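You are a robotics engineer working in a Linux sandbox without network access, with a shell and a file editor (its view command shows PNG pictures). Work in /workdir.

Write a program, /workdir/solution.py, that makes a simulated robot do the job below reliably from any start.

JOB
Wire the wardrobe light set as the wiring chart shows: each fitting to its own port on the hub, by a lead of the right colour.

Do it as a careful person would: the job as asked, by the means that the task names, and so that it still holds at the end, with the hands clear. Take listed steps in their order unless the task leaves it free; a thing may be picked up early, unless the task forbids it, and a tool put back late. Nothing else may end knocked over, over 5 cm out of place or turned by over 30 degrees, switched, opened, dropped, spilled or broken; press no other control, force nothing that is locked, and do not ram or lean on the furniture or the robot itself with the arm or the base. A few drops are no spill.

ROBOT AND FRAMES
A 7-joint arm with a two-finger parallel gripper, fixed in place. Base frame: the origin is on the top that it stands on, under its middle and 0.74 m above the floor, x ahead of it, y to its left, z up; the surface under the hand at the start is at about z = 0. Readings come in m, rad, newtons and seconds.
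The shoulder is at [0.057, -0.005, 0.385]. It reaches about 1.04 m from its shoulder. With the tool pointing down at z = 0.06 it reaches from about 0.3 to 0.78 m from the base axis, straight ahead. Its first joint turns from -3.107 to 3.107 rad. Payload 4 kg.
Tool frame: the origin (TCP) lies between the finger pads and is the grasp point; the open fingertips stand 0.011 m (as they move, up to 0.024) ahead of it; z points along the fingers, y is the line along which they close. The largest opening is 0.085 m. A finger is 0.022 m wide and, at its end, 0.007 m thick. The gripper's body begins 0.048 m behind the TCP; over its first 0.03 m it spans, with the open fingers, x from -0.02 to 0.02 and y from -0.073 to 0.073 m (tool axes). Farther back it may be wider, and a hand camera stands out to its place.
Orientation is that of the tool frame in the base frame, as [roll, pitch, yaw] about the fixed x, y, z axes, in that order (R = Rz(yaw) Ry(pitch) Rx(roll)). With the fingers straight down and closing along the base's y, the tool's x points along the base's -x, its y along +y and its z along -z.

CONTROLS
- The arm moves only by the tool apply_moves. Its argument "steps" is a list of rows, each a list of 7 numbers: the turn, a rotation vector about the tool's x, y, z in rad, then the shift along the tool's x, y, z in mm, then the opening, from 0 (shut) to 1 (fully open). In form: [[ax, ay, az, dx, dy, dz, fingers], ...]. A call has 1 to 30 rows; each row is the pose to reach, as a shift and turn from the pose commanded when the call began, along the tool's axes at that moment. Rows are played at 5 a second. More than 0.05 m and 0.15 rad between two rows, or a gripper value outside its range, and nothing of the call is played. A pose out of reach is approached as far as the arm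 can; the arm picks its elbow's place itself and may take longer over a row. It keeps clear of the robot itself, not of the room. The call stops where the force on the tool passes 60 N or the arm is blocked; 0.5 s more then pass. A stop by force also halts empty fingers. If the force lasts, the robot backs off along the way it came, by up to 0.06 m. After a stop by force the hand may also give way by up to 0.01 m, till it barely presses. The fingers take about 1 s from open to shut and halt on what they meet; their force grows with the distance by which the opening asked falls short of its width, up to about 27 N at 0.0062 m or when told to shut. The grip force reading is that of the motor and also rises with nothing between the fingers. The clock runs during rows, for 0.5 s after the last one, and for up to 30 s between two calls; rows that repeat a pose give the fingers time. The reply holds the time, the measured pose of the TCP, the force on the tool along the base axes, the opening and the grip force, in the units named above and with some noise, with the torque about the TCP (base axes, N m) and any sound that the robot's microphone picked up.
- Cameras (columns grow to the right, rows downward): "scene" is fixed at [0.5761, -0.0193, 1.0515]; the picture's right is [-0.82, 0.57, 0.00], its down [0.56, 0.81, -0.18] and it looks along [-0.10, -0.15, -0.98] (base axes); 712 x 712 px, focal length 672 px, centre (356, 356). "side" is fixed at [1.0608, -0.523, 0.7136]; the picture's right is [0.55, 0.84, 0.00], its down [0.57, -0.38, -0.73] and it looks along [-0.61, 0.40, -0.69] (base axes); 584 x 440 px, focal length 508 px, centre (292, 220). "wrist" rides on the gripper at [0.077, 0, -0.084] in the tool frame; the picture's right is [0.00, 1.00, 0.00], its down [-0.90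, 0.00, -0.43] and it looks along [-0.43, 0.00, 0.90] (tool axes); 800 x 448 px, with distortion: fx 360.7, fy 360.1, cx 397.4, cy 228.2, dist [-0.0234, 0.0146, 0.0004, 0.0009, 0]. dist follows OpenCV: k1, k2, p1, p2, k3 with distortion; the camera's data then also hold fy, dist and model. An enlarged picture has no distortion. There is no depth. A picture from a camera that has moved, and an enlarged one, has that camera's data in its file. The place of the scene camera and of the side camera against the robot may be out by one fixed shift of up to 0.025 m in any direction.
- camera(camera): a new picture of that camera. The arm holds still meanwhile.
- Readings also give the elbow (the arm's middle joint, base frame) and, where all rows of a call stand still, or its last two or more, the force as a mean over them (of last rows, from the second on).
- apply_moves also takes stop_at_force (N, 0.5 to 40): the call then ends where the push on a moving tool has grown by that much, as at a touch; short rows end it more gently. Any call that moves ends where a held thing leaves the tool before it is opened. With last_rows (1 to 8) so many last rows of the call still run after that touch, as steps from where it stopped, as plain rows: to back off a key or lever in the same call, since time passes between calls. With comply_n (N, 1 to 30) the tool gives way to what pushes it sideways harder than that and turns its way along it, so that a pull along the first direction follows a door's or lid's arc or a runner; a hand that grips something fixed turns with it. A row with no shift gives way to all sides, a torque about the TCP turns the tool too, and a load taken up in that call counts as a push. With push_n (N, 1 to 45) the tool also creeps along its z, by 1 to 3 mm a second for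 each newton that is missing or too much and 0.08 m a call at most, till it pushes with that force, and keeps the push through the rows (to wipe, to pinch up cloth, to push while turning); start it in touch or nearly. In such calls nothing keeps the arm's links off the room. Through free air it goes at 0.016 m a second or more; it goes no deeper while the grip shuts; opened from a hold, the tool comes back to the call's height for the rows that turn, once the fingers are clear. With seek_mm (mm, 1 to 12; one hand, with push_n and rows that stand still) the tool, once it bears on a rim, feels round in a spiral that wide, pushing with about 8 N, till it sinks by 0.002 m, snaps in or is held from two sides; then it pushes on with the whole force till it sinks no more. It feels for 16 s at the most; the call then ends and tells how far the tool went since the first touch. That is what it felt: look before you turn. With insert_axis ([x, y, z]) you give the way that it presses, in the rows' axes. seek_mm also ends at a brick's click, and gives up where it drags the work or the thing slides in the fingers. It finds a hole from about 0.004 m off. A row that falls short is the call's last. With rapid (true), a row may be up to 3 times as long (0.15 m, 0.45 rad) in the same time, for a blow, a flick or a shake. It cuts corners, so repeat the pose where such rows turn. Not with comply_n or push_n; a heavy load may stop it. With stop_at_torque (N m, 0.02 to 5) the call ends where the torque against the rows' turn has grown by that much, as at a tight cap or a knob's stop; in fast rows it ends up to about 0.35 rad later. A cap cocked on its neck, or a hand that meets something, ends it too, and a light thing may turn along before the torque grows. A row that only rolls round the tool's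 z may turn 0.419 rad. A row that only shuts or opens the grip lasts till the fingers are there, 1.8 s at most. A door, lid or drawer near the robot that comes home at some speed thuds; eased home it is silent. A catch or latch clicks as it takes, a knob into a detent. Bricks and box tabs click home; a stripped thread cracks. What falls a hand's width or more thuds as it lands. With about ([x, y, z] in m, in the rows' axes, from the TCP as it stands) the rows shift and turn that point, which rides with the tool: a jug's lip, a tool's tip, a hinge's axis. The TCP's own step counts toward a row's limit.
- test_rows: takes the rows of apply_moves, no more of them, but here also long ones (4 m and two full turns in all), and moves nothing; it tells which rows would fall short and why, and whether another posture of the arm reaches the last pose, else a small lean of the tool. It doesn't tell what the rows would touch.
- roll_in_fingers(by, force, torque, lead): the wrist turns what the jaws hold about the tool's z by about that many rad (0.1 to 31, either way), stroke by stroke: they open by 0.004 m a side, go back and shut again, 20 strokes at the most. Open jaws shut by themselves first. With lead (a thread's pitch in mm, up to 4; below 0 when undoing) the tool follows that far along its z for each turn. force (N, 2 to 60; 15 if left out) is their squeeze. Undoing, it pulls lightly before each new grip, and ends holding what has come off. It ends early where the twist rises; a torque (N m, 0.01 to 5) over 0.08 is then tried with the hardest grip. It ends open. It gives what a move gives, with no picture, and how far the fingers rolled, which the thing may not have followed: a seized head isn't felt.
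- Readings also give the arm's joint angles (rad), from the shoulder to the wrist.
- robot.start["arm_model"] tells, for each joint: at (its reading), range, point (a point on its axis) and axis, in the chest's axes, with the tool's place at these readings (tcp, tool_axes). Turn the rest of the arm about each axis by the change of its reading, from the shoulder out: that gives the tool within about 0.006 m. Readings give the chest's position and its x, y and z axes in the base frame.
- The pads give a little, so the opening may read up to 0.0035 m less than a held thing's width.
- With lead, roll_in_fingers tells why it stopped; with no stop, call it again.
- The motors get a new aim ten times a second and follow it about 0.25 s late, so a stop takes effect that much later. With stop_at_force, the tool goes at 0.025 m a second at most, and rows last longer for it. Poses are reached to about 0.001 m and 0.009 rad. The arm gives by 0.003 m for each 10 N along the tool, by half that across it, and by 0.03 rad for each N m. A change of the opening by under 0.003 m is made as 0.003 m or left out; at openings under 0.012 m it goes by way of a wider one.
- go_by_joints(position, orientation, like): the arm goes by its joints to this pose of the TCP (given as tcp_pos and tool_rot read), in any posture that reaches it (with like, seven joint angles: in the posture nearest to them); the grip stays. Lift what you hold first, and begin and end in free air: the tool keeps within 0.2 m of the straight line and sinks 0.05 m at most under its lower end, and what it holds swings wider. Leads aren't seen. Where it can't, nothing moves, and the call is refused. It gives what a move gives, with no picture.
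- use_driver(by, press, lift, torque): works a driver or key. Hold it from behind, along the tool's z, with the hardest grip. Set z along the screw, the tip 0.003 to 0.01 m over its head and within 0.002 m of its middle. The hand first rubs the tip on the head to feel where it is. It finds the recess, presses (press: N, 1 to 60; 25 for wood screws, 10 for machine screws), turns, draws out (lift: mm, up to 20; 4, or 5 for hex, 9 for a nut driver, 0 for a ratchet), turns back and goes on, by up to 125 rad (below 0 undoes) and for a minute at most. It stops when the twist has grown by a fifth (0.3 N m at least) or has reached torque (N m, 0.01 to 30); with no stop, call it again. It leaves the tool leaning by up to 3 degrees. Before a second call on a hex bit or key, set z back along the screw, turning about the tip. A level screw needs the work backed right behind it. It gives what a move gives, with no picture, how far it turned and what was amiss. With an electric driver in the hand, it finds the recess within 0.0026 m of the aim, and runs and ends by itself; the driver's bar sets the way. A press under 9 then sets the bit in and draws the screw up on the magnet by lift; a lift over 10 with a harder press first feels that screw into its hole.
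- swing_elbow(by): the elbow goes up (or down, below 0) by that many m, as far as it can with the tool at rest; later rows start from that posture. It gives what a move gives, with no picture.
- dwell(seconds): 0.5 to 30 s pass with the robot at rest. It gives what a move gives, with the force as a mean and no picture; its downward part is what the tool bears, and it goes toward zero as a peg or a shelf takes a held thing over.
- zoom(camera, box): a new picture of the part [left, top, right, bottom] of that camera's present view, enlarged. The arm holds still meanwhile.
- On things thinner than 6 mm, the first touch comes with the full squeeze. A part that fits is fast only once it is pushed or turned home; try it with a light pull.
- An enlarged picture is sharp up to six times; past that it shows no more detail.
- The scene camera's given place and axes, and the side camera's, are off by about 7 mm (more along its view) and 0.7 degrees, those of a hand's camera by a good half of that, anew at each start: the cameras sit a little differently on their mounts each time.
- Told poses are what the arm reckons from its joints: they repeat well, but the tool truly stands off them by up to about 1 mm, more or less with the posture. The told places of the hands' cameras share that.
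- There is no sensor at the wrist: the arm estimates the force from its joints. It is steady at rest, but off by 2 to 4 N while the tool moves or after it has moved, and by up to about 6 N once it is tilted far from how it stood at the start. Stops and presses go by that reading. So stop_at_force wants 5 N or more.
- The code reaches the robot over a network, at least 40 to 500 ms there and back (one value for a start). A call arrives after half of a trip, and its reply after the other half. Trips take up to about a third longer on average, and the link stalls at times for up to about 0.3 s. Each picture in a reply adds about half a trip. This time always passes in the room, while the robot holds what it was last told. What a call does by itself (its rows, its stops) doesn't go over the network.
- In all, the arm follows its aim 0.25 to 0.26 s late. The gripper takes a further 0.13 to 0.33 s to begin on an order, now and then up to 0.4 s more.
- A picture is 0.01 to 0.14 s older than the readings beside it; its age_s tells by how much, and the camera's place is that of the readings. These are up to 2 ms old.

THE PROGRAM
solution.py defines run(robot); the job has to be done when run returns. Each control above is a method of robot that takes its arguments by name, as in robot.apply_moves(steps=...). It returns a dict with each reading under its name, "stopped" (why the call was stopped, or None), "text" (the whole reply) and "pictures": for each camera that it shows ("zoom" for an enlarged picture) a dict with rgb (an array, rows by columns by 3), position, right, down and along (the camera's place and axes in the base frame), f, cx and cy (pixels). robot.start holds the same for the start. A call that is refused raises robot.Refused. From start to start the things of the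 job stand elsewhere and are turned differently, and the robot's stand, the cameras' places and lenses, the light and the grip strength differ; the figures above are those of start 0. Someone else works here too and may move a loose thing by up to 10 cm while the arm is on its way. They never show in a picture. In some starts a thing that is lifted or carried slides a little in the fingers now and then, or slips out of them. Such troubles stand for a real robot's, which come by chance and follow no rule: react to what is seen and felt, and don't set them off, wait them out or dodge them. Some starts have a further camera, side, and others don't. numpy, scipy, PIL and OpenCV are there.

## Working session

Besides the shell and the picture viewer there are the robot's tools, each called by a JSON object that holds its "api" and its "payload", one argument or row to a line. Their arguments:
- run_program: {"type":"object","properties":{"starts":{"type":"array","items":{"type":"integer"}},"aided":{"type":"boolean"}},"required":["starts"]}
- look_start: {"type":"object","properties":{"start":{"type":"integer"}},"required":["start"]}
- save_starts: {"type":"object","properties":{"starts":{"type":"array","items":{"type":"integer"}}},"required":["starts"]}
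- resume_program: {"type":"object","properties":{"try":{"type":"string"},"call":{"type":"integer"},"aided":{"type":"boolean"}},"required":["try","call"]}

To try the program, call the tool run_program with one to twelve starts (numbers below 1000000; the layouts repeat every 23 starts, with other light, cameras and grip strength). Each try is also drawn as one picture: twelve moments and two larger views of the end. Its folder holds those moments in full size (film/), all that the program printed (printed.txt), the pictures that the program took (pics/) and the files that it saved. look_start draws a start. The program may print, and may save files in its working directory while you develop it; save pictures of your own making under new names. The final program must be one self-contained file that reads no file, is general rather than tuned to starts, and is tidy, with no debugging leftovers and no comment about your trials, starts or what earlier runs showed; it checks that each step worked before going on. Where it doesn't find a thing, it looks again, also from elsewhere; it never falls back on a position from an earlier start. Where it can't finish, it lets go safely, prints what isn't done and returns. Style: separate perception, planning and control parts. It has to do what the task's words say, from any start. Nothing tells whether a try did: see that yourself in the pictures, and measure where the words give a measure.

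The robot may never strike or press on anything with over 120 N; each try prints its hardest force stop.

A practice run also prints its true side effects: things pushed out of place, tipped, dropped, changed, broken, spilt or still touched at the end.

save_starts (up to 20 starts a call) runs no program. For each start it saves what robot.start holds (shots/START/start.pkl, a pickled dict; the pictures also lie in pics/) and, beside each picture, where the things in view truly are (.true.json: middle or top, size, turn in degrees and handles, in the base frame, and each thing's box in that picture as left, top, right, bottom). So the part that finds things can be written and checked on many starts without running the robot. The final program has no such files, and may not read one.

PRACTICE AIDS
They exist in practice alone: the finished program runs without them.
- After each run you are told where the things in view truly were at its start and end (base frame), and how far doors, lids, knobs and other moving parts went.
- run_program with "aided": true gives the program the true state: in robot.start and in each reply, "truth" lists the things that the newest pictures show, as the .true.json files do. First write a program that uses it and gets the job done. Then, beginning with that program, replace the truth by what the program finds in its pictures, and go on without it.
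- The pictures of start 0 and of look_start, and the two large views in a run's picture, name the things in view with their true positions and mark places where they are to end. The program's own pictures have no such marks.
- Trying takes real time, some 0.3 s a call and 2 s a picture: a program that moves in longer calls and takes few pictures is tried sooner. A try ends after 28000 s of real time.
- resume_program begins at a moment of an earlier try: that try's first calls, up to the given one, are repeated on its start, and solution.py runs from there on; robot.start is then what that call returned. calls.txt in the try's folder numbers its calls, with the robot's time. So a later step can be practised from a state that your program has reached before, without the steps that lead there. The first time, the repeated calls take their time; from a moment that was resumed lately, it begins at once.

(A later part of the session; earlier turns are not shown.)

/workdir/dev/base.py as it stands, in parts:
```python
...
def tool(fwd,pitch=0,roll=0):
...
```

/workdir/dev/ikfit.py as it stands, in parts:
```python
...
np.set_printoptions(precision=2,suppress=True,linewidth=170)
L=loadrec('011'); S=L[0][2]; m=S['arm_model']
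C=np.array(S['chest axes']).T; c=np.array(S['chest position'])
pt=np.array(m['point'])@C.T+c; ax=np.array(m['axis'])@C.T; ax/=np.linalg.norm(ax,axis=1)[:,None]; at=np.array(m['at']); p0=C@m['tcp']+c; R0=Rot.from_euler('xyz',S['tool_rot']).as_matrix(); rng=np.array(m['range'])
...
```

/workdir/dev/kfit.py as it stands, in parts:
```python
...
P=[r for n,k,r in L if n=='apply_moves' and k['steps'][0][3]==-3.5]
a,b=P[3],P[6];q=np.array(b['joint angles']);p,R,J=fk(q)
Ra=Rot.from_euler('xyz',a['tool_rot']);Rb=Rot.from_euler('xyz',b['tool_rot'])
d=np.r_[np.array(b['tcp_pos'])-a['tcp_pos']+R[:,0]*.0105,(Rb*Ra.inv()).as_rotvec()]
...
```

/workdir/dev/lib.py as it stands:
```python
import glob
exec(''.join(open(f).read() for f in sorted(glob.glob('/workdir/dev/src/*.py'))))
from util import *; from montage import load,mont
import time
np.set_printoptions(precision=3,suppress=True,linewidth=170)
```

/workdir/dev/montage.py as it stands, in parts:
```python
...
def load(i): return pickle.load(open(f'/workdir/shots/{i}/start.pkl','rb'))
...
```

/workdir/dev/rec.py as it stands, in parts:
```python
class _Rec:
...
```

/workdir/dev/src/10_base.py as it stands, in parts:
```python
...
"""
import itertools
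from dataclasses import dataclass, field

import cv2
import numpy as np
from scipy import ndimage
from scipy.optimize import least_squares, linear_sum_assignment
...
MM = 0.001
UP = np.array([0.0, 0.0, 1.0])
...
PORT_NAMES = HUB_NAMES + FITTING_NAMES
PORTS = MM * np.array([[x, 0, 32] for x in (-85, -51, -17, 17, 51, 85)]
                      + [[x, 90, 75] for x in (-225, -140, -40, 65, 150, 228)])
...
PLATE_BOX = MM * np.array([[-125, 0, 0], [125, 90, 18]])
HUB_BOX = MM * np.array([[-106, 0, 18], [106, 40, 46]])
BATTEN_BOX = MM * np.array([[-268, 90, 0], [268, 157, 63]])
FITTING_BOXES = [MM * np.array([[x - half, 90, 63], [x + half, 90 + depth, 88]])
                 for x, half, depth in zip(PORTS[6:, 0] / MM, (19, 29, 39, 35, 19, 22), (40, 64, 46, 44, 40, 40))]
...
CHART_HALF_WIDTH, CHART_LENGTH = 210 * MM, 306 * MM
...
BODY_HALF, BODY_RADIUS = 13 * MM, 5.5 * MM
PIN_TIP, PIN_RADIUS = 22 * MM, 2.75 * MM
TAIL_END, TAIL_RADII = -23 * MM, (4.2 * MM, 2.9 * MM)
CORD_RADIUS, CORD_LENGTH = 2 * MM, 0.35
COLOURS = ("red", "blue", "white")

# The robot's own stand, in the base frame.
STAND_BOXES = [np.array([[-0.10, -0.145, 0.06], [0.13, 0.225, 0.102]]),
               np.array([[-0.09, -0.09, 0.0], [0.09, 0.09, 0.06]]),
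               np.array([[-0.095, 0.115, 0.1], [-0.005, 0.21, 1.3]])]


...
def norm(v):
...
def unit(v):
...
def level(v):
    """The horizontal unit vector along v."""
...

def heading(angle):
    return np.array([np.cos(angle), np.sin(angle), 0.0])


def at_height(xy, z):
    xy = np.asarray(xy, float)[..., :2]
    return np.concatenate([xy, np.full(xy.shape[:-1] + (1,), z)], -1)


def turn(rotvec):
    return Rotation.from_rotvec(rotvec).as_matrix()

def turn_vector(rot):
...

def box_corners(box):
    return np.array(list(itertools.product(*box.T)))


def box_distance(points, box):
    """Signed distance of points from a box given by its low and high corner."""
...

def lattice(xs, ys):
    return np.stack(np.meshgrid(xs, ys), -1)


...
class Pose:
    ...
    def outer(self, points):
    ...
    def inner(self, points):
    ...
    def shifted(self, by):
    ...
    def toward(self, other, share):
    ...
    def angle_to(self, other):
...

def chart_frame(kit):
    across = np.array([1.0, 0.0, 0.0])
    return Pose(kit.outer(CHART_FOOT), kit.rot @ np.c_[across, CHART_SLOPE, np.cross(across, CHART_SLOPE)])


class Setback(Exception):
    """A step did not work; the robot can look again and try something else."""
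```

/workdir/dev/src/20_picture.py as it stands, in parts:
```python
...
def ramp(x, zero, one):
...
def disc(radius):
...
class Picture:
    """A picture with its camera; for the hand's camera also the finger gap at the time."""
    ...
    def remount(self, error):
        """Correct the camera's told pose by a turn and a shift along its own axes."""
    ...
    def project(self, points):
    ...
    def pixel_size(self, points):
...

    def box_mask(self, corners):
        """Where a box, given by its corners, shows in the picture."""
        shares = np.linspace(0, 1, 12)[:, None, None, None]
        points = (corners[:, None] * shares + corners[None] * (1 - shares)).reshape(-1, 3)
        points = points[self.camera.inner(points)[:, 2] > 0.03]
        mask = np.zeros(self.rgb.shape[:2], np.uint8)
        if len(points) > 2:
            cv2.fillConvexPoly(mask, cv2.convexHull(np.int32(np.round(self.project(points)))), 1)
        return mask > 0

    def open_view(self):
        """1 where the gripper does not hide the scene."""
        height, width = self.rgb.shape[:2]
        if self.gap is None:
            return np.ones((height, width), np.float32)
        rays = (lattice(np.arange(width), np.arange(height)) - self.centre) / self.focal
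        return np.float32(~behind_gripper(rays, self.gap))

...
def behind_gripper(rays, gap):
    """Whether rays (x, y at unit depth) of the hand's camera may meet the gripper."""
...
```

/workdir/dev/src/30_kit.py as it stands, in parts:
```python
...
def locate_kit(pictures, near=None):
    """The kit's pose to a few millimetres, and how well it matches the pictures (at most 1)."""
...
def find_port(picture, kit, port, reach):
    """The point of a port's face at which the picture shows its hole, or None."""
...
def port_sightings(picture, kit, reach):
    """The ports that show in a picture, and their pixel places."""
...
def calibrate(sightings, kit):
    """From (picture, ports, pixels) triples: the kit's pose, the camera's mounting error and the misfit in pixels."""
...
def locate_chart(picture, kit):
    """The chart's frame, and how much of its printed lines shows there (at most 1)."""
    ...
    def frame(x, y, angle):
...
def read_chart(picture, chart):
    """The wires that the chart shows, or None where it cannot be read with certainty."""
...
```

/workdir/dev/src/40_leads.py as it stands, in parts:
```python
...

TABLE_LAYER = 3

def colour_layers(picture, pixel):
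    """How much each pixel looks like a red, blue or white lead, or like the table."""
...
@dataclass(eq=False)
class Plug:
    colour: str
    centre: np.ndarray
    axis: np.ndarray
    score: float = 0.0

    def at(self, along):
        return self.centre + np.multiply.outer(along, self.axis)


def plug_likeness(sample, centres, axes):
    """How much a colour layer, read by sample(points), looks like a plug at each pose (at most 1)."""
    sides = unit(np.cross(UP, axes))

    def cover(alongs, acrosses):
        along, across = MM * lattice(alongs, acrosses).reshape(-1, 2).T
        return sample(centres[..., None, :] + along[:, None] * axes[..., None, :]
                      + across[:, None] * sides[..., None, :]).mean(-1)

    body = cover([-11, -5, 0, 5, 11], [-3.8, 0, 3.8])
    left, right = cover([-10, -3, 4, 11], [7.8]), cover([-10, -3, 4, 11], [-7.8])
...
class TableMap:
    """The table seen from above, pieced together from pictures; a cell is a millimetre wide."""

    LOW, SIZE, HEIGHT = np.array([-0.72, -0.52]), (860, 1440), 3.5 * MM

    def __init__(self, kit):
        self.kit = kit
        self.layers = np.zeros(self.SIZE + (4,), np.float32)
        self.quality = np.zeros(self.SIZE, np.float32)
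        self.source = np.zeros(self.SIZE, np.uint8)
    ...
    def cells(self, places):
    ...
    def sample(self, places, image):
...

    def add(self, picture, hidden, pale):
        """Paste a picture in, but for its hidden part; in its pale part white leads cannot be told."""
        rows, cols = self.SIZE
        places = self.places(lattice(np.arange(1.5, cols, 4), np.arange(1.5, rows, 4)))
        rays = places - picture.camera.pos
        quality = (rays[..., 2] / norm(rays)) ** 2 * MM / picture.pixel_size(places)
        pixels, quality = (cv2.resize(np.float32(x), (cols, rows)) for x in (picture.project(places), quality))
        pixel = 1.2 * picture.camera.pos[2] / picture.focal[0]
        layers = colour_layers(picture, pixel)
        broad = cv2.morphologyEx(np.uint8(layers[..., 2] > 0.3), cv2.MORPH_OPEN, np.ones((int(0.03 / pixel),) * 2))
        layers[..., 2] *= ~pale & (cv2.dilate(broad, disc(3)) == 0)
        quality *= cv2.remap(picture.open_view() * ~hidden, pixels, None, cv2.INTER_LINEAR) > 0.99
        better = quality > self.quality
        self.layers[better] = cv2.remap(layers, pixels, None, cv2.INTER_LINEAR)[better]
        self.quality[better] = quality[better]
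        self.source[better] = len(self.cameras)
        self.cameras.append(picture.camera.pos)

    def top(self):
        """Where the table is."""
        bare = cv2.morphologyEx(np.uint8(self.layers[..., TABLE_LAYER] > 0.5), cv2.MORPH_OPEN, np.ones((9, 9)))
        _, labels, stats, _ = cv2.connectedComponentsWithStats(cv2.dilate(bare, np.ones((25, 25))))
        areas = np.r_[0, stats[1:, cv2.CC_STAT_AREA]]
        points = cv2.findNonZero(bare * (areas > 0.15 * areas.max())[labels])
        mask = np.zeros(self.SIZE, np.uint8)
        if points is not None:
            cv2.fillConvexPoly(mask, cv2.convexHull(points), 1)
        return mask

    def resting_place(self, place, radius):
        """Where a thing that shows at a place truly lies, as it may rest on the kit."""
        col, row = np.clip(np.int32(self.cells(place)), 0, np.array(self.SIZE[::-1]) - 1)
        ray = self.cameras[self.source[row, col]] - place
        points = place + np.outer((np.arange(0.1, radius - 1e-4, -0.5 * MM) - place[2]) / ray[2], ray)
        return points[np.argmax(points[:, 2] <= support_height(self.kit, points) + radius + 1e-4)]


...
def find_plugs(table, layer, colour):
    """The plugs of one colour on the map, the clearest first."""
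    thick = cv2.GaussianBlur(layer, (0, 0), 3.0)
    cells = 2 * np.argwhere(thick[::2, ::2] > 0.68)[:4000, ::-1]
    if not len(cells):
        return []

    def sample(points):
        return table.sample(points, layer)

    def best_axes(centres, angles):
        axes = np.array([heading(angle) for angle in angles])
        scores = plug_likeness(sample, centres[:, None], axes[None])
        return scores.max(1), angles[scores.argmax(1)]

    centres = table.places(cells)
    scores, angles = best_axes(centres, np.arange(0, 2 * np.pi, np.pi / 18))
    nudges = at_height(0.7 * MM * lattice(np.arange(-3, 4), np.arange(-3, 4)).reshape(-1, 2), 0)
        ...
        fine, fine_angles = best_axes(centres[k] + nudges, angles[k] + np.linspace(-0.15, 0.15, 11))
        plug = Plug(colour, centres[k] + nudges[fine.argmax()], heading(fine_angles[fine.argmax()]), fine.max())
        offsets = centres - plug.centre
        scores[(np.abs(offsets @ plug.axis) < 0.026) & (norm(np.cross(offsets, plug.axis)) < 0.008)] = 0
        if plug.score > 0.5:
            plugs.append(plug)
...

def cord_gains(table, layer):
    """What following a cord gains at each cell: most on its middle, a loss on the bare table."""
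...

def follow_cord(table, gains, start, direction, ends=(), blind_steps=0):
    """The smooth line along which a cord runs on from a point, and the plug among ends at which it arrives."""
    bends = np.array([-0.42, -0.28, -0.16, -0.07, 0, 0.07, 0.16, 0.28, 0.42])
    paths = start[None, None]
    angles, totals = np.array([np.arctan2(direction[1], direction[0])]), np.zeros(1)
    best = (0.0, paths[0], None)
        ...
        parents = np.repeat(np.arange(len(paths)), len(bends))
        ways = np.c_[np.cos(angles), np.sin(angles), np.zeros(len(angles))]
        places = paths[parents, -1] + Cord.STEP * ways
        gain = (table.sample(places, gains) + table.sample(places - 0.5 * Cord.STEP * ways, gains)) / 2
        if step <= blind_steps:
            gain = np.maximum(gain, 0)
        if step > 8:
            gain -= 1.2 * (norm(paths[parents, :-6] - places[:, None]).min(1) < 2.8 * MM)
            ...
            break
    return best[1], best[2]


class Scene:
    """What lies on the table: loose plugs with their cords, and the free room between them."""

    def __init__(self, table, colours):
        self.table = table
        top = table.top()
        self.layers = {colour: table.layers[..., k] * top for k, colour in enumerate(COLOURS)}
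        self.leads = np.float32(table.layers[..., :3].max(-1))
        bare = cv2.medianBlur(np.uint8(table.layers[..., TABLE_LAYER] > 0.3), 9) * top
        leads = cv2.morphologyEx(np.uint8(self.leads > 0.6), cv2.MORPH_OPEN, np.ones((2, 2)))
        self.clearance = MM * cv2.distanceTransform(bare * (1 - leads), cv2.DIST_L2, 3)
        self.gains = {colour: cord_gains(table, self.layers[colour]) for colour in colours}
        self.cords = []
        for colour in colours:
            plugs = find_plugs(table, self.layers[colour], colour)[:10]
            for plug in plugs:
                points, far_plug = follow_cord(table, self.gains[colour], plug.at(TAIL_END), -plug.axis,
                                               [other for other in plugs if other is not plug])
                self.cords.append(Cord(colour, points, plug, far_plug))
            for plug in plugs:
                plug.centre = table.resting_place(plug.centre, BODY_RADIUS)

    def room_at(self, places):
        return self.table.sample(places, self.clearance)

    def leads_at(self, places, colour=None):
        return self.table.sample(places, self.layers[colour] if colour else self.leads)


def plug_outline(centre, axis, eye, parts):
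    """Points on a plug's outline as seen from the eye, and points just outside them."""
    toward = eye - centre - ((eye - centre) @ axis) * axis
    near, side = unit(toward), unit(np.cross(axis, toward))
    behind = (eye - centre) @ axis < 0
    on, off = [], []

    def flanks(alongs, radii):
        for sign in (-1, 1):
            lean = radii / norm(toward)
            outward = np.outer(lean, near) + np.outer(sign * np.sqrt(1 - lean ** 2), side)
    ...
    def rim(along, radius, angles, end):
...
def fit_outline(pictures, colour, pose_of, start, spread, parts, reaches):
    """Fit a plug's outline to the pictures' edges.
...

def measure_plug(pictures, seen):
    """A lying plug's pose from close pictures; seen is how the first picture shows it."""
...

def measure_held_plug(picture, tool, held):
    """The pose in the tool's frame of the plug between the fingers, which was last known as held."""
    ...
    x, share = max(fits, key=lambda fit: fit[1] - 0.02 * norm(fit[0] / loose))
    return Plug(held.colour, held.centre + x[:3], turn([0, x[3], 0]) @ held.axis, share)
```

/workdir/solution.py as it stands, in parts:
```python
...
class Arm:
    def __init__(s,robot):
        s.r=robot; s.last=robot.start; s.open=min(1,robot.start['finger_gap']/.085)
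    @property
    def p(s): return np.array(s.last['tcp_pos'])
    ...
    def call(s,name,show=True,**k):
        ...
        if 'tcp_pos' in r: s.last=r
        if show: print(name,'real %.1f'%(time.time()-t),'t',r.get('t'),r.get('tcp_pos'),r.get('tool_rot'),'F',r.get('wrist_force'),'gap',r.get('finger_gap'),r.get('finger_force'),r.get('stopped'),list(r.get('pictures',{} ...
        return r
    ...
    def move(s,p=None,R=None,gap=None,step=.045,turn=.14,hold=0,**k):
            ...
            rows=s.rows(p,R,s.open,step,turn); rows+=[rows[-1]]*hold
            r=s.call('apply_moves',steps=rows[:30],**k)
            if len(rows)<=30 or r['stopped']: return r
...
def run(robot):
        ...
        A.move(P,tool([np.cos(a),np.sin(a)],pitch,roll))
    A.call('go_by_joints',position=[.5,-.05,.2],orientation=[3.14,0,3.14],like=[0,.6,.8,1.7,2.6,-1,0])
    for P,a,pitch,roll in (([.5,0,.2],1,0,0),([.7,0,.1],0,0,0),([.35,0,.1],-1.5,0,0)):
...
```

View /workdir/view/stand.png

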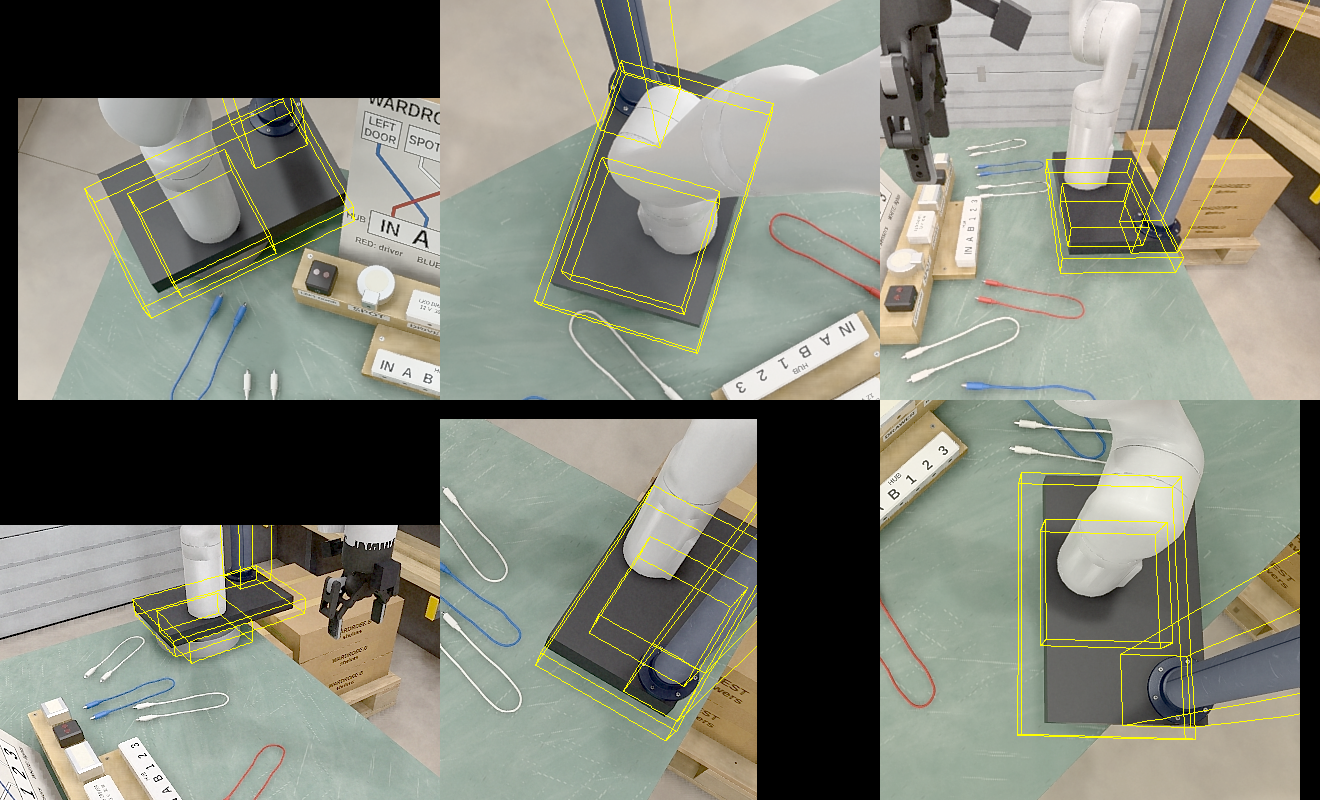

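```bash
cd /workdir/dev/src; python - <<'E'
s=open('10_base.py').read()
s=s.replace('''CORD_RADIUS, CORD_LENGTH = 2 * MM, 0.35
COLOURS = ("red", "blue", "white")
''','''CORD_RADIUS, CORD_LENGTH = 2 * MM, 0.35
LEAD_LENGTH = CORD_LENGTH - 2 * TAIL_END
COLOURS = ("red", "blue", "white")

# A seated plug's middle lies this far before its port; the catch that holds it begins this far before that.
SEATED, CATCH = 13.9 * MM, 3.4 * MM
''')
s=s.replace('''STAND_BOXES = [np.array([[-0.10, -0.145, 0.06], [0.13, 0.225, 0.102]]),
               np.array([[-0.09, -0.09, 0.0], [0.09, 0.09, 0.06]]),
               np.array([[-0.095, 0.115, 0.1], [-0.005, 0.21, 1.3]])]
''','''STAND_BOXES = [np.array([[-0.11, -0.135, 0.06], [0.12, 0.225, 0.102]]),
               np.array([[-0.10, -0.10, 0.0], [0.10, 0.10, 0.06]]),
               np.array([[-0.10, 0.13, 0.1], [-0.03, 0.20, 1.3]]),
               np.array([[0.01, -0.05, 0.1], [0.11, 0.05, 0.42]])]

# The hand, in the tool's frame: balls (x, y, z, radius) round its body, and points on the nearly shut fingers.
HAND_BALLS = MM * np.array([[0, 0, -75, 36], [0, 42, -75, 24], [0, -42, -75, 24], [0, 0, -120, 42], [0, 0, -165, 46],
                            [85, 0, -100, 30], [62, 25, -160, 28], [62, -25, -160, 28], [-55, 0, -105, 36],
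                            [0, 0, -215, 46], [0, 0, -265, 50]])
FINGER_POINTS = MM * np.array([[x, side * y, z] for x in (-11, 11) for side in (-1, 0, 1)
                               for y, z in ((15, 23), (16, 6), (22, -14), (45, -35))])
FINGERTIP, FINGER_HALF, WRIST_LENGTH = 23.7 * MM, 11 * MM, 0.3095
WIDEST_GAP, PLUG_GAP, CORD_GAP = 85 * MM, 18 * MM, 14 * MM
''')
s=s.replace('''def heading(angle):
    return np.array([np.cos(angle), np.sin(angle), 0.0])
''','''def heading(angle):
    return np.stack([np.cos(angle), np.sin(angle), np.zeros(np.shape(angle))], -1)


def bearing(v):
    return np.arctan2(v[..., 1], v[..., 0])


def wrapped(angle):
    return (angle + np.pi) % (2 * np.pi) - np.pi
''')
s=s.replace('''def box_corners(box):
    return np.array(list(itertools.product(*box.T)))


''','')
s=s.replace('''def lattice(xs, ys):''','''def box_between(starts, ends, box):
    """Whether the straight lines from starts to ends pass through a box."""
    low, high = ((corner - starts) / (ends - starts + 1e-12) for corner in box)
    return np.maximum(np.minimum(low, high).max(-1), 0) < np.minimum(np.maximum(low, high).min(-1), 1)


def lattice(xs, ys):''')
s=s.replace('''def chart_frame(kit):''','''BASE = Pose(np.zeros(3), np.eye(3))


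def chart_frame(kit):''')
open('10_base.py','w').write(s)

s=open('20_picture.py').read()
a=s.index('    def box_mask'); b=s.index('    def open_view')
s=s[:a]+s[b:]
open('20_picture.py','w').write(s)
E
cat > 50_paths.py <<'E'

# ----------------------------------------------------------------------------
# Planning: the arm and its paths
# ----------------------------------------------------------------------------

def hand_rot(forward, pitch=0.0, roll=0.0):
    """The tool's axes with the fingers down and the camera behind; a positive pitch leans the wrist forward."""
    back, side = -unit(forward), level(np.cross(UP, forward))
    return np.c_[back, side, np.cross(back, side)] @ turn([roll, 0, 0]) @ turn([0, pitch, 0])


def wrist_of(pose):
    return pose.pos - WRIST_LENGTH * pose.rot[..., 2]


def line(start, end, stride=0.04):
    """Poses along the straight way from start to end."""
    count = int(max(norm(end.pos - start.pos) / stride, start.angle_to(end) / 0.13)) + 1
    return [start.toward(end, (k + 1) / count) for k in range(count)]


class Chain:
    """The arm's kinematics, for many postures at once."""

    STIFFNESS = np.array([1300, 1300, 600, 600, 300, 300, 300])

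    def __init__(self, start):
        model, chest = start["arm_model"], Pose(np.array(start["chest position"]), np.array(start["chest axes"]).T)
        self.points, self.axes = chest.outer(model["point"]), unit(model["axis"] @ chest.rot.T)
        self.at, (self.low, self.high) = np.array(model["at"]), np.array(model["range"]).T
        self.tool = Pose(np.array(start["tcp_pos"]), Rotation.from_euler("xyz", start["tool_rot"]).as_matrix())
        self.shoulder = at_height(self.points[0], self.points[1, 2])

    def forward(self, joints):
        """The tool's places and axes, the joints' places and the Jacobians."""
        rot, shift = np.tile(np.eye(3), (len(joints), 1, 1)), np.zeros((len(joints), 3))
        points, axes = [], []
        for point, axis, angles in zip(self.points, self.axes, (joints - self.at).T):
            points.append(rot @ point + shift)
            axes.append(rot @ axis)
            rot = rot @ turn(np.outer(angles, axis))
            shift = points[-1] - rot @ point
        points, axes, pos = np.stack(points, 1), np.stack(axes, 1), rot @ self.tool.pos + shift
        return pos, rot @ self.tool.rot, points, np.dstack([np.cross(axes, pos[:, None] - points), axes]).swapaxes(1, 2)

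    def step(self, joints, pos, rot, free=1.0):
        """The least joint motions toward the tool poses, and how far off those were."""
        now_pos, now_rot, _, jacobian = self.forward(joints)
        error = np.c_[pos - now_pos, turn_vector(rot @ now_rot.swapaxes(1, 2))]
        across = (jacobian * free).swapaxes(1, 2)
        return (across @ np.linalg.solve(jacobian @ across + 1e-5 * np.eye(6), error[..., None]))[..., 0], norm(error)

    def margin(self, joints):
        return np.minimum(joints - self.low, self.high - joints).min(-1)

    def postures(self, pose):
        """Postures that reach a pose: the elbow swung to several places, the wrist either way round."""
        joints = np.tile([bearing(wrist_of(pose) - self.shoulder), 0.5, 0, 1.5, 0, 1.1, 0], (13, 1))
        joints[:, 2] = np.linspace(-1.8, 1.8, 13)
        joints[:, [0, 4]] += np.outer(joints[:, 2], [0.5, -0.5])
        for _ in range(30):
            change, error = self.step(joints, pose.pos, pose.rot, np.arange(7) != 2)
            joints += change * (0.4 / np.maximum(np.abs(change).max(1), 0.4))[:, None]
        joints = joints[error < 1e-3]
        joints = wrapped(np.vstack([joints, joints * [1, 1, 1, 1, 1, -1, 1] + [0, 0, 0, 0, np.pi, 0, np.pi]]))
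        return joints[self.margin(joints) > 0.08]

    def give(self, joints, force, moment):
        """The shift and the turn by which the aim must lead the tool for it to exert a force and a moment."""
        jacobian = self.forward(joints[None])[3][0]
        return np.split(jacobian / self.STIFFNESS @ jacobian.T @ np.r_[force, moment], 2)


class Room:
    """What stands on the table, as boxes, each with its frame."""

    def __init__(self, kit=None, chart=None):
        self.boxes = [(BASE, box) for box in STAND_BOXES]
        if chart is not None:
            self.boxes.append((chart, np.array([[-CHART_HALF_WIDTH - 0.01, 0, -0.16],
                                                [CHART_HALF_WIDTH + 0.01, CHART_LENGTH + 0.01, 0.008]])))
        self.screens = list(self.boxes)
        if kit is not None:
            batten = np.array([BATTEN_BOX[0], at_height(BATTEN_BOX[1], FITTING_BOXES[0][1, 2])])
            self.boxes += [(kit, PLATE_BOX), (kit, HUB_BOX), (kit, batten)]

    def distance(self, points):
        return np.min([box_distance(frame.inner(points), box) for frame, box in self.boxes], 0)

    def clearances(self, pos, rot):
        """The room round the hand's body and round its fingers, at each tool pose."""
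        points = pos[:, None] + np.vstack([HAND_BALLS[:, :3], FINGER_POINTS]) @ rot.swapaxes(1, 2)
        distances = np.minimum(self.distance(points), points[..., 2] + 0.004)
        return (distances[:, :len(HAND_BALLS)] - HAND_BALLS[:, 3]).min(1), distances[:, len(HAND_BALLS):].min(1)

    def arm_clearance(self, joint_points):
        shoulder, elbow, wrist = (joint_points[:, k] for k in (1, 3, 5))
        points = np.concatenate([np.linspace(shoulder, elbow, 8)[3:-1], np.linspace(elbow, wrist, 5)])
        return np.minimum(self.distance(points), points[..., 2] - 0.12).min(0) - 0.055


@dataclass(eq=False)
class Plan:
    """Poses to go through, poses that must be possible afterwards, a cost, and what was chosen."""
    path: list
    onward: list = field(default_factory=list)
    cost: float = 0.0
    choice: object = None


class Paths:
    """Shapes paths for the hand and tries them out on the arm's model."""

    NEAREST, FARTHEST, HIGH = 0.256, 0.722, 0.44

    def __init__(self, chain):
        self.chain, self.room = chain, Room()

    def possible(self, *poses):
        """Whether all these poses are within reach and leave the hand free."""
        poses = Pose(np.array([pose.pos for pose in poses]), np.array([pose.rot for pose in poses]))
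        reach = norm(wrist_of(poses) - self.chain.shoulder)
        if reach.min() < self.NEAREST or reach.max() > self.FARTHEST:
            return False
        body, fingers = self.room.clearances(poses.pos, poses.rot)
        return body.min() > 0.003 and fingers.min() > 0

    def within_reach(self, pose):
        """The pose, moved toward or away from the arm's base as far as the arm needs."""
        offset = wrist_of(pose) - self.chain.shoulder
        radii = np.sqrt(np.maximum(np.array([self.NEAREST + 0.01, self.FARTHEST - 0.015]) ** 2 - offset[2] ** 2, 0.24 ** 2))
        return pose.shifted((np.clip(norm(offset[:2]), *radii) - norm(offset[:2])) * level(offset))

    def raised(self, pose, height):
        return pose if pose.pos[2] >= height else self.within_reach(Pose(at_height(pose.pos, height), pose.rot))

    def sweep(self, start, end, spin=0.0, gentle=False):
        """Poses on which the wrist goes round the base while the hand spins by about the angle given."""
        def coordinates(pose):
            offset, tilt = wrist_of(pose) - self.chain.shoulder, np.cross(pose.rot[:, 2], UP)
            lean = unit(tilt) * np.arctan2(norm(tilt), -pose.rot[2, 2])
            return np.r_[norm(offset), np.arcsin(unit(offset)[2]), bearing(offset), bearing(-turn(-lean) @ pose.rot[:, 0]), lean]

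        def poses_at(shares):
            values = first + np.outer(0.5 - 0.5 * np.cos(np.pi * shares) if gentle else shares, last - first)
            reach, rise, around, spins = values[:, :4].T
            rots = turn(values[:, 4:]) @ turn(np.outer(spins, UP)) @ hand_rot(heading(0.0))
            wrists = (reach * np.cos(rise))[:, None] * heading(around) + np.outer(reach * np.sin(rise), UP)
            return self.chain.shoulder + wrists + WRIST_LENGTH * rots[..., 2], rots

        first, last = coordinates(start), coordinates(end)
        last[3] = first[3] + spin + wrapped(last[3] - first[3] - spin)
        places, rots = poses_at(np.linspace(0, 1, 21))
        rate = max(norm(np.diff(places, axis=0)).max() / 0.044, norm(turn_vector(rots[1:] @ rots[:-1].swapaxes(1, 2))).max() / 0.135)
        count = int(np.ceil(20 * rate - 0.01))
        return [Pose(*pair) for pair in zip(*poses_at(np.arange(1, count + 1) / count))] if count else []

    def route(self, *poses, gentle=False):
        return [pose for start, end in zip(poses, poses[1:]) for pose in self.sweep(start, end, gentle=gentle)]

    def transits(self, start, end, heights=(0.15, 0.36), gentle=False):
        """Ways up, across and down from start to end: at each height, with the hand spun either way round."""
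        tops = {max(height, min(start.pos[2], end.pos[2])): (self.raised(start, height), self.raised(end, height))
                for height in heights}
        return [self.sweep(start, up) + self.sweep(up, over, spin, gentle) + self.sweep(over, end)
                for up, over in tops.values() for spin in (np.pi, -np.pi)]

    def rehearse(self, postures, paths):
        """The cost of following each path from its posture; infinite where the arm cannot."""
        def slack(joints, pos, rot):
            body, fingers = self.room.clearances(pos, rot)
            body = np.minimum(body, self.room.arm_clearance(self.chain.forward(joints)[2]))
            return np.c_[(self.chain.margin(joints) - 0.02) / 0.3, body / 0.03, fingers / MM, (np.abs(joints[:, 5]) - 0.05) / 0.3]

        joints, lengths = np.array(postures, float), np.array([len(path) for path in paths])
        least = np.ones((len(paths), 4))
        floor = np.minimum(slack(joints, *self.chain.forward(joints)[:2]) - 0.05, 0)
        alive = np.ones(len(paths), bool)
        for row in range(lengths.max()):
            live = np.flatnonzero(alive & (row < lengths))
            if not len(live):
                break
            pos, rot = np.array([paths[k][row].pos for k in live]), np.array([paths[k][row].rot for k in live])
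            moved = joints[live]
            for share in (0.5, 1, 1):
                change, error = self.chain.step(moved, pos, rot)
                moved = moved + share * change
            least[live] = np.minimum(least[live], slack(moved, pos, rot))
            alive[live] = (error < 0.02) & (np.abs(moved - joints[live]).max(1) < 0.6) & (least[live] >= floor[live]).all(1)
            joints[live] = moved
        return np.where(alive, lengths / 40 + (1 - least) ** 2 @ [2, 2, 1, 1.5], np.inf)

    def best(self, joints, plans):
        """The cheapest plan that the arm can follow from its posture, or None."""
        if not plans:
            return None
        costs = self.rehearse([joints] * len(plans), [plan.path + plan.onward for plan in plans]) + [plan.cost for plan in plans]
        return replace(plans[costs.argmin()], cost=costs.min()) if np.isfinite(costs.min()) else None

    def direct_approach(self, pose, joints, plans):
        """The best of the plans, with the way to its first pose put before it."""
        return self.best(joints, [replace(plan, path=transit + plan.path)
                                  for plan in plans for transit in self.transits(pose, plan.path[0])])

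    def changeovers(self, joints, plans):
        """Pairs of a plan that begins high up and the posture to begin it in, the best first."""
        pairs = []
        for plan in plans:
            high = self.raised(plan.path[0], self.HIGH)
            lowered = replace(plan, path=[high] + self.sweep(high, plan.path[0]) + plan.path)
            pairs += [(lowered, posture) for posture in self.chain.postures(high)]
        if not pairs:
            return []
        postures = np.array([posture for _, posture in pairs])
        costs = self.rehearse(postures, [plan.path + plan.onward for plan, _ in pairs])
        costs += 2 + 0.1 * np.abs(postures - joints).max(1) + 0.3 * np.abs(postures[:, 2]) + [plan.cost for plan, _ in pairs]
        costs[self.room.arm_clearance(self.chain.forward(postures)[2]) < 0.01] = np.inf
        return [(replace(pairs[k][0], cost=costs[k]), postures[k]) for k in np.argsort(costs)[:6] if np.isfinite(costs[k])]

E
sed -i 's/from dataclasses import dataclass, field/from dataclasses import dataclass, field, replace/' 10_base.py
cd ..; python - <<'E'
from lib import *
S=load(0); ch=Chain(S); P=Paths(ch)
for pos,f in (([.5,0,.44],0),([.3,0,.44],0),([.3,.3,.44],2),([.62,-.2,.44],-2),([0,-.3,.44],1)):
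    t=time.time(); q=ch.postures(Pose(np.array(pos),hand_rot(heading(f)))); print(pos,len(q),time.time()-t); print(q[::3]); print(ch.forward(q)[2][:,3,2])
E
```

```text
[0.5, 0, 0.44] 20 0.009968757629394531
[[-0.701  0.911 -1.8    1.352  0.944  1.884  2.31 ]
 [-0.568  0.438 -0.9    1.357  0.341  1.504  2.835]
 [ 0.596  0.38   0.9    1.402 -0.295  1.498 -2.852]
 [ 0.806  0.818  1.8    1.409 -0.832  1.847 -2.339]
 [-0.686  0.55  -1.2    1.353 -2.631 -1.569 -0.457]
 [ 0.413  0.331  0.6    1.396  2.957 -1.471  0.181]
 [ 0.818  0.617  1.5    1.409  2.524 -1.66   0.603]]
[0.648 0.708 0.747 0.768 0.779 0.782 0.774 0.757 0.724 0.668 0.648 0.708 0.747 0.768 0.779 0.782 0.774 0.757 0.724 0.668]
[0.3, 0, 0.44] 6 0.008143424987792969
[[-1.299 -0.322 -0.9    1.879 -0.251  1.469 -2.691]
 [ 1.371 -0.424  0.9    1.922  0.33   1.497  2.601]]
[0.782 0.797 0.795 0.77  0.782 0.77 ]
[0.3, 0.3, 0.44] 21 0.007769107818603516
[[ 0.036  0.792 -1.8    1.528  0.785  1.762 -2.879]
 [ 0.213  0.28  -0.9    1.533  0.22   1.434 -2.265]
 [ 0.893  0.175  0.     1.555 -0.001  1.41  -2.034]
 [ 1.606  0.217  0.9    1.578 -0.172  1.429 -1.834]
 [ 1.888  0.663  1.8    1.585 -0.651  1.7   -1.268]
 [ 0.057  0.382 -1.2    1.529 -2.785 -1.473  0.734]
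 [ 1.795  0.287  1.2    1.582  2.872 -1.456  1.423]]
[0.685 0.746 0.777 0.791 0.796 0.798 0.799 0.799 0.798 0.795 0.787 0.765 0.713 0.685 0.746 0.777 0.791 0.795 0.787 0.765 0.713]
[0.62, -0.2, 0.44] 17 0.006979942321777344
[[-0.622  0.923 -1.2    0.622  0.903  1.9    1.153]
 [-0.437  0.764 -0.3    0.639  0.21   1.758  1.399]
 [-0.156  0.768  0.6    0.665 -0.412  1.786  1.663]
 [-0.622  0.923 -1.2    0.622 -2.238 -1.9   -1.989]
 [-0.437  0.764 -0.3    0.639 -2.931 -1.758 -1.743]
 [-0.076  0.81   0.9    0.672  2.515 -1.834 -1.394]]
[0.643 0.665 0.68  0.69  0.694 0.692 0.685 0.671 0.651 0.643 0.665 0.68  0.69  0.692 0.685 0.671 0.651]
[0, -0.3, 0.44] 9 0.00714111328125
[[-2.944  0.049 -1.2    1.733  0.045  1.391 -0.405]
 [-2.076  0.    -0.3    1.75  -0.001  1.392 -0.365]
 [-1.161 -0.029  0.6    1.775  0.015  1.391 -0.383]]
[0.805 0.806 0.806 0.806 0.806 0.806 0.806 0.805 0.804]
```

```bash
cd /workdir/dev/src; python - <<'E'
s=open('50_paths.py').read()
a=s.index('    def postures'); b=s.index('    def give')
s=s[:a]+'''    def postures(self, pose):
        """Postures that reach a pose: the elbow swung to several places, shoulder and wrist either way round."""
        def ball_joint(rot):
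            first, middle = bearing(rot[:, 2]), np.arccos(np.clip(rot[2, 2], -1, 1))
            last = -bearing((turn([0, -middle, 0]) @ turn(-first * UP) @ rot)[:, 0])
            return np.array([[first, middle, last], [first + np.pi, -middle, last + np.pi]])

        upper, fore = norm(self.points[3] - self.shoulder), norm(self.points[5] - self.points[3])
        offset = wrist_of(pose) - self.shoulder
        bend = np.arccos(np.clip((offset @ offset - upper ** 2 - fore ** 2) / (2 * upper * fore), -1, 1))
        dip = np.arccos(unit(offset)[2]) - np.arctan2(fore * np.sin(bend), upper + fore * np.cos(bend))
        hand = pose.rot @ self.forward(np.zeros((1, 7)))[1][0].T
        joints = []
        for swing in np.linspace(-1.1, 1.1, 11):
            upper_arm = turn(swing * unit(offset)) @ turn(bearing(offset) * UP) @ turn([0, dip, 0])
            joints += [np.r_[shoulder, bend, wrist * [-1, 1, 1]] for shoulder in ball_joint(upper_arm)
                       for wrist in ball_joint(turn([0, -bend, 0]) @ upper_arm.T @ hand)]
        joints = np.array(joints)
        for _ in range(3):
            change, error = self.step(joints, pose.pos, pose.rot)
            joints = wrapped(joints + change)
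        return joints[(error < 1e-3) & (self.margin(joints) > 0.08) & (np.abs(joints[:, 2]) < 2.4)]

'''+s[b:]
s=s.replace("def step(self, joints, pos, rot, free=1.0):","def step(self, joints, pos, rot):").replace("(jacobian * free).swapaxes(1, 2)","jacobian.swapaxes(1, 2)")
open('50_paths.py','w').write(s)
E
cd ..; python - <<'E'
from lib import *
S=load(0); ch=Chain(S); P=Paths(ch)
for pos,f in (([.5,0,.44],0),([.3,0,.44],0),([0,-.3,.44],1)):
    t=time.time(); q=ch.postures(Pose(np.array(pos),hand_rot(heading(f)))); print(pos,len(q),time.time()-t); print(q[::5])
E
```

```text
[0.5, 0, 0.44] 33 0.004208087921142578
[[ 0.822  0.732  1.68   1.41  -0.744  1.762 -2.42 ]
 [ 0.816  0.61   1.486  1.407  2.532 -1.655  0.592]
 [-2.472 -0.524 -1.917  1.355 -0.49   1.589 -2.645]
 [-2.594 -0.425 -2.205  1.358  2.803 -1.524  0.361]
 [ 2.485 -0.411  2.204  1.404 -2.812 -1.49  -0.266]
 [-0.73   0.668 -1.427  1.352  0.664  1.655  2.549]
 [-0.732  0.782 -1.612  1.353 -2.342 -1.753 -0.713]]
[0.3, 0, 0.44] 34 0.0028696060180664062
[[ 1.392  0.67   2.325  1.923 -0.474  1.699 -2.153]
 [ 1.549  0.557  2.302  1.922  2.736 -1.609  0.818]
 [-1.478 -0.409 -0.945  1.878 -0.329  1.514 -2.548]
 [-1.212 -0.29  -0.868  1.878  2.921 -1.455  0.392]
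 [ 1.186 -0.343  0.836  1.921  0.255  1.459  2.733]
 [ 1.437 -0.459  0.911  1.923 -2.783 -1.516 -0.599]
 [-1.289  0.677 -2.157  1.878  0.553  1.666  2.213]]
[0, -0.3, 0.44] 31 0.002808094024658203
[[-0.569  0.673  2.089  1.786 -0.578  1.707  0.54 ]
 [-0.464  0.541  2.009  1.785  2.655 -1.604 -2.764]
 [ 2.648 -0.402 -1.331  1.733 -0.391  1.515  0.206]
 [ 2.713 -0.125 -1.605  1.732 -0.128  1.408 -0.155]
 [-0.133 -0.308  1.308  1.787 -2.843 -1.443  2.39 ]
 [ 0.097 -0.58   1.194  1.785  0.533  1.59  -1.097]
 [ 0.201 -0.71   1.112  1.785 -2.514 -1.692  1.88 ]]
```

```bash
cd /workdir/dev/src; python - <<'E'
s=open('50_paths.py').read()
s=s.replace("        return joints[(error < 1e-3) & (self.margin(joints) > 0.08) & (np.abs(joints[:, 2]) < 2.4)]",
"        return joints[(error < 1e-3) & (self.margin(joints) > 0.08) & (np.abs(joints[:, 0] - bearing(offset)) < 1.9)]")
open('50_paths.py','w').write(s)

s=open('40_leads.py').read()
s=s.replace('''class Plug:
    colour: str
    centre: np.ndarray
    axis: np.ndarray
    score: float = 0.0

    def at(self, along):
        return self.centre + np.multiply.outer(along, self.axis)


def plug_likeness(sample, centres, axes):
    """How much a colour layer, read by sample(points), looks like a plug at each pose (at most 1)."""
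    sides = unit(np.cross(UP, axes))

    def cover(alongs, acrosses):
        along, across = MM * lattice(alongs, acrosses).reshape(-1, 2).T
        return sample(centres[..., None, :] + along[:, None] * axes[..., None, :]
                      + across[:, None] * sides[..., None, :]).mean(-1)

''','''class Piece:
    """A plug or a short piece of cord; its axis points toward the pin."""
    colour: str
    centre: np.ndarray
    axis: np.ndarray
    is_plug: bool = True

    @property
    def radius(self):
        return BODY_RADIUS if self.is_plug else CORD_RADIUS

    def at(self, along):
        return self.centre + np.multiply.outer(along, self.axis)


def mean_cover(sample, centres, axes, alongs, acrosses):
    """The mean of a layer, read by sample(points), over a grid round each pose (millimetres along and across)."""
    along, across = MM * lattice(alongs, acrosses).reshape(-1, 2).T
    return sample(centres[..., None, :] + along[:, None] * axes[..., None, :]
                  + across[:, None] * unit(np.cross(UP, axes))[..., None, :]).mean(-1)


def clutter(sample, piece):
    """The share of the fingers' places beside a piece that leads take up."""
    acrosses = piece.radius / MM + np.arange(3, 12)
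    return mean_cover(sample, piece.centre, piece.axis, np.arange(-15, 13), np.r_[-acrosses, acrosses])


def cord_likeness(sample, centres, axes):
    """How much a colour layer looks like a cord at each pose (at most 1)."""
    cover = partial(mean_cover, sample, centres, axes, np.arange(-10, 11, 2.5))
    return cover([-1.6, -0.8, 0, 0.8, 1.6]) - cover([-3.4, -2.6, 2.6, 3.4])


def plug_likeness(sample, centres, axes):
    """How much a colour layer looks like a plug at each pose (at most 1)."""
    cover = partial(mean_cover, sample, centres, axes)
''')
a=s.index('    def add(self, picture'); b=s.index('    def top(self)')
s=s[:a]+'''    def add(self, picture, screens):
        """Paste a picture in, but for what the screens (boxes with their frames) hide."""
        def spread(values):
            return cv2.resize(np.float32(values), (cols, rows))

        def behind(boxes, margin):
            return np.any([box_between(frame.inner(eye), frame.inner(places), box + [[-margin], [margin]])
                           for frame, box in boxes], 0)

        (rows, cols), eye = self.SIZE, picture.camera.pos
        places = self.places(lattice(np.arange(1.5, cols, 4), np.arange(1.5, rows, 4)))
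        pixels = spread(picture.project(places))
        quality = spread(unit(eye - places)[..., 2] ** 2 * MM / picture.pixel_size(places) * ~behind(screens, 0.0))
        quality *= cv2.remap(picture.open_view(), pixels, None, cv2.INTER_LINEAR) > 0.99
        pixel = 1.2 * eye[2] / picture.focal[0]
        layers = colour_layers(picture, pixel)
        broad = cv2.morphologyEx(np.uint8(layers[..., WHITE_LAYER] > 0.3), cv2.MORPH_OPEN, np.ones((int(0.03 / pixel),) * 2))
        layers[..., WHITE_LAYER] *= cv2.dilate(broad, disc(3)) == 0
        layers = cv2.remap(layers, pixels, None, cv2.INTER_LINEAR)
        layers[..., WHITE_LAYER] *= 1 - spread(behind([(self.kit, box) for box in (HUB_BOX, BATTEN_BOX, *FITTING_BOXES)], 3 * MM))
        better = quality > 1.25 * self.quality
        self.layers[better], self.quality[better], self.source[better] = layers[better], quality[better], len(self.cameras)
        self.cameras.append(eye)

'''+s[b:]
s=s.replace("TABLE_LAYER = 3","WHITE_LAYER, TABLE_LAYER = COLOURS.index(\"white\"), len(COLOURS)")
s=s.replace('''    def resting_place(self, place, radius):
        """Where a thing that shows at a place truly lies, as it may rest on the kit."""
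        col, row = np.clip(np.int32(self.cells(place)), 0, np.array(self.SIZE[::-1]) - 1)
        ray = self.cameras[self.source[row, col]] - place
''','''    def ray_from(self, place):
        col, row = np.clip(np.int32(self.cells(place)), 0, np.array(self.SIZE[::-1]) - 1)
        return self.cameras[self.source[row, col]] - place

    def showing_place(self, point):
        """Where a point above the table shows on the map."""
        ray = self.ray_from(point)
        return point + (self.HEIGHT - point[2]) / ray[2] * ray

    def resting_place(self, place, radius):
        """Where a thing that shows at a place truly lies, as it may rest on the kit."""
        ray = self.ray_from(place)
''')
s=s.replace('''        axes = np.array([heading(angle) for angle in angles])
        scores = plug_likeness(sample, centres[:, None], axes[None])''','''        scores = plug_likeness(sample, centres[:, None], heading(angles)[None])''')
s=s.replace('''        plug = Plug(colour, centres[k] + nudges[fine.argmax()], heading(fine_angles[fine.argmax()]), fine.max())''','''        plug = Piece(colour, centres[k] + nudges[fine.argmax()], heading(fine_angles[fine.argmax()]))''').replace("if plug.score > 0.5:","if fine.max() > 0.5:")
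a=s.index('@dataclass(eq=False)\nclass Cord'); b=s.index('def cord_gains')
s=s[:a]+'''@dataclass(eq=False)
class Cord:
    """A stretch of cord from a plug to wherever it could be followed, which may be the far plug."""
    plug: Piece
    points: np.ndarray
    far_plug: Piece = None

    STEP = 4 * MM


'''+s[b:]
s=s.replace('''def follow_cord(table, gains, start, direction, ends=(), blind_steps=0):
    """The smooth line along which a cord runs on from a point, and the plug among ends at which it arrives."""''','''def follow_cord(table, gains, start, ends):
    """The smooth line along which a cord runs from a plug, perhaps to one of the plugs in ends."""''')
s=s.replace('''    paths = start[None, None]
    angles, totals = np.array([np.arctan2(direction[1], direction[0])]), np.zeros(1)''','''    paths, angles, totals = start.at(TAIL_END)[None, None], bearing(-start.axis[None]), np.zeros(1)''')
s=s.replace("ways = np.c_[np.cos(angles), np.sin(angles), np.zeros(len(angles))]","ways = heading(angles)")
s=s.replace('''        if step <= blind_steps:
            gain = np.maximum(gain, 0)
''','')
s=s.replace("    return best[1], best[2]\n","    return Cord(start, *best[1:])\n")
a=s.index('class Scene:'); b=s.index('def plug_outline')
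s=s[:a]+'''class Scene:
    """What lies on the table: the plugs of one colour with their cords, and the free room."""

    def __init__(self, table, colour, seated_ports):
        self.table, self.top = table, table.top()
        self.layer = table.layers[..., COLOURS.index(colour)] * self.top
        self.leads = np.float32(table.layers[..., :TABLE_LAYER].max(-1))
        self.edge = MM * cv2.distanceTransform(self.top, cv2.DIST_L2, 3)
        inward = table.kit.rot[:, 1]
        seated = {port: Piece(colour, table.showing_place(table.kit.outer(PORTS[port]) - SEATED * inward), inward)
                  for port in seated_ports}
        loose = [plug for plug in find_plugs(table, self.layer, colour)
                 if all(norm(plug.centre - other.centre) > 0.016 for other in seated.values())][:10]
        gains, plugs = cord_gains(table, self.layer), loose + list(seated.values())
        cords = {plug: follow_cord(table, gains, plug, [other for other in plugs if other is not plug]) for plug in plugs}
        self.loose = [cords[plug] for plug in loose]
        self.seated = {port: cords[plug] for port, plug in seated.items()}

    def colour_at(self, places):
        return self.table.sample(places, self.layer)

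    def leads_at(self, places):
        return self.table.sample(places, self.leads)

    def edge_distance(self, places):
        return self.table.sample(places, self.edge)

    def room_without(self, cord):
        """A function that tells the free room round places once a lead has been lifted."""
        bare = np.uint8(self.table.layers[..., TABLE_LAYER] > 0.3)
        leads = cv2.morphologyEx(np.uint8(self.leads > 0.6), cv2.MORPH_OPEN, np.ones((2, 2)))
        tips = [plug.at(PIN_TIP) for plug in (cord.plug, cord.far_plug) if plug]
        for image, value in ((bare, 1), (leads, 0)):
            cv2.polylines(image, [np.int32(self.table.cells(np.vstack([tips[0], cord.points, *tips[1:]])))], False, value, 18)
        free = MM * cv2.distanceTransform(cv2.medianBlur(bare, 9) * (1 - leads), cv2.DIST_L2, 3)
        return partial(self.table.sample, image=np.float32(np.minimum(free, self.edge - 0.03)))


'''+s[b:]
a=s.index('def measure_plug('); b=s.index('def measure_held_plug')
s=s[:a]+'''def measure_piece(pictures, expected):
    """From two close pictures, a lying piece's pose and the clutter beside it; None where it is not there."""
    layers = [colour_layers(picture, picture.pixel_size(expected.centre)) for picture in pictures]
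    first, second = (partial(picture.sample, image=layer[..., COLOURS.index(expected.colour)].copy())
                     for picture, layer in zip(pictures, layers))
    likeness = plug_likeness if expected.is_plug else cord_likeness
    centre, axis = expected.centre, expected.axis
    for step, count, swing in ((1.5 * MM, 14, 0.4), (0.3 * MM, 6, 0.08)):
        offsets = step * np.arange(-count, count + 1)
        centres = centre + lattice(offsets if expected.is_plug else [0], offsets).reshape(-1, 2) @ [axis, np.cross(UP, axis)]
        axes = heading(bearing(axis) + np.linspace(-swing, swing, 9))
        scores = likeness(first, centres[:, None], axes[None]) - 12 * norm(centres - centre)[:, None]
        i, j = np.unravel_index(scores.argmax(), scores.shape)
        centre, axis = centres[i], axes[j]
    ray = unit(pictures[0].camera.pos - centre)
    heights, slopes = np.arange(expected.radius, 0.1, 0.5 * MM), np.linspace(-0.7, 0.7, 15)
    centres, axes = centre + np.outer((heights - centre[2]) / ray[2], ray), unit(axis + np.outer(slopes, ray))
    scores = np.mean([likeness(sample, centres[:, None], axes[None]) for sample in (first, second)], 0)
    i, j = np.unravel_index(np.argmax(scores - 2 * heights[:, None] - 0.15 * np.abs(slopes)), scores.shape)
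    centre, axis, found = centres[i], axes[j], scores[i, j] > 0.4
    if found and expected.is_plug:
        def pose_of(x):
            return centres[i] + x[:3], unit(axes[j] + x[3] * np.cross(UP, axes[j]) + x[4] * UP)

        x, share = fit_outline(pictures, expected.colour, pose_of, np.zeros(5), np.array([0.004, 0.004, 0.006, 0.2, 0.3]),
                               ["body"], MM * np.array([2.0, 1.4, 1.0, 0.7, 0.7]))
        (centre, axis), found = pose_of(x), share > 0.5
    piece = replace(expected, centre=centre, axis=axis)
    return (piece, clutter(partial(pictures[0].sample, image=layers[0][..., :TABLE_LAYER].max(-1)), piece)) if found else None


'''+s[b:]
s=s.replace('''    return Plug(held.colour, held.centre + x[:3], turn([0, x[3], 0]) @ held.axis, share)
''','''    return Piece(held.colour, held.centre + x[:3], turn([0, x[3], 0]) @ held.axis) if share > 0.5 else None


def seat_gap(picture, kit, mouth, colour):
    """How far the plug in a port stands out from its seat, or None where no such plug shows there."""
    def pose_of(x):
        return mouth + kit.rot @ [x[1], -SEATED - x[0], 0], kit.rot @ unit([x[2], 1, 0])

    fits = [fit_outline([picture], colour, pose_of, [gap, 0, 0], np.array([0.006, 0.001, 0.04]), ["body"],
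                        MM * np.array([1.6, 1.0, 0.7, 0.7])) for gap in (0, CATCH, 2 * CATCH)]
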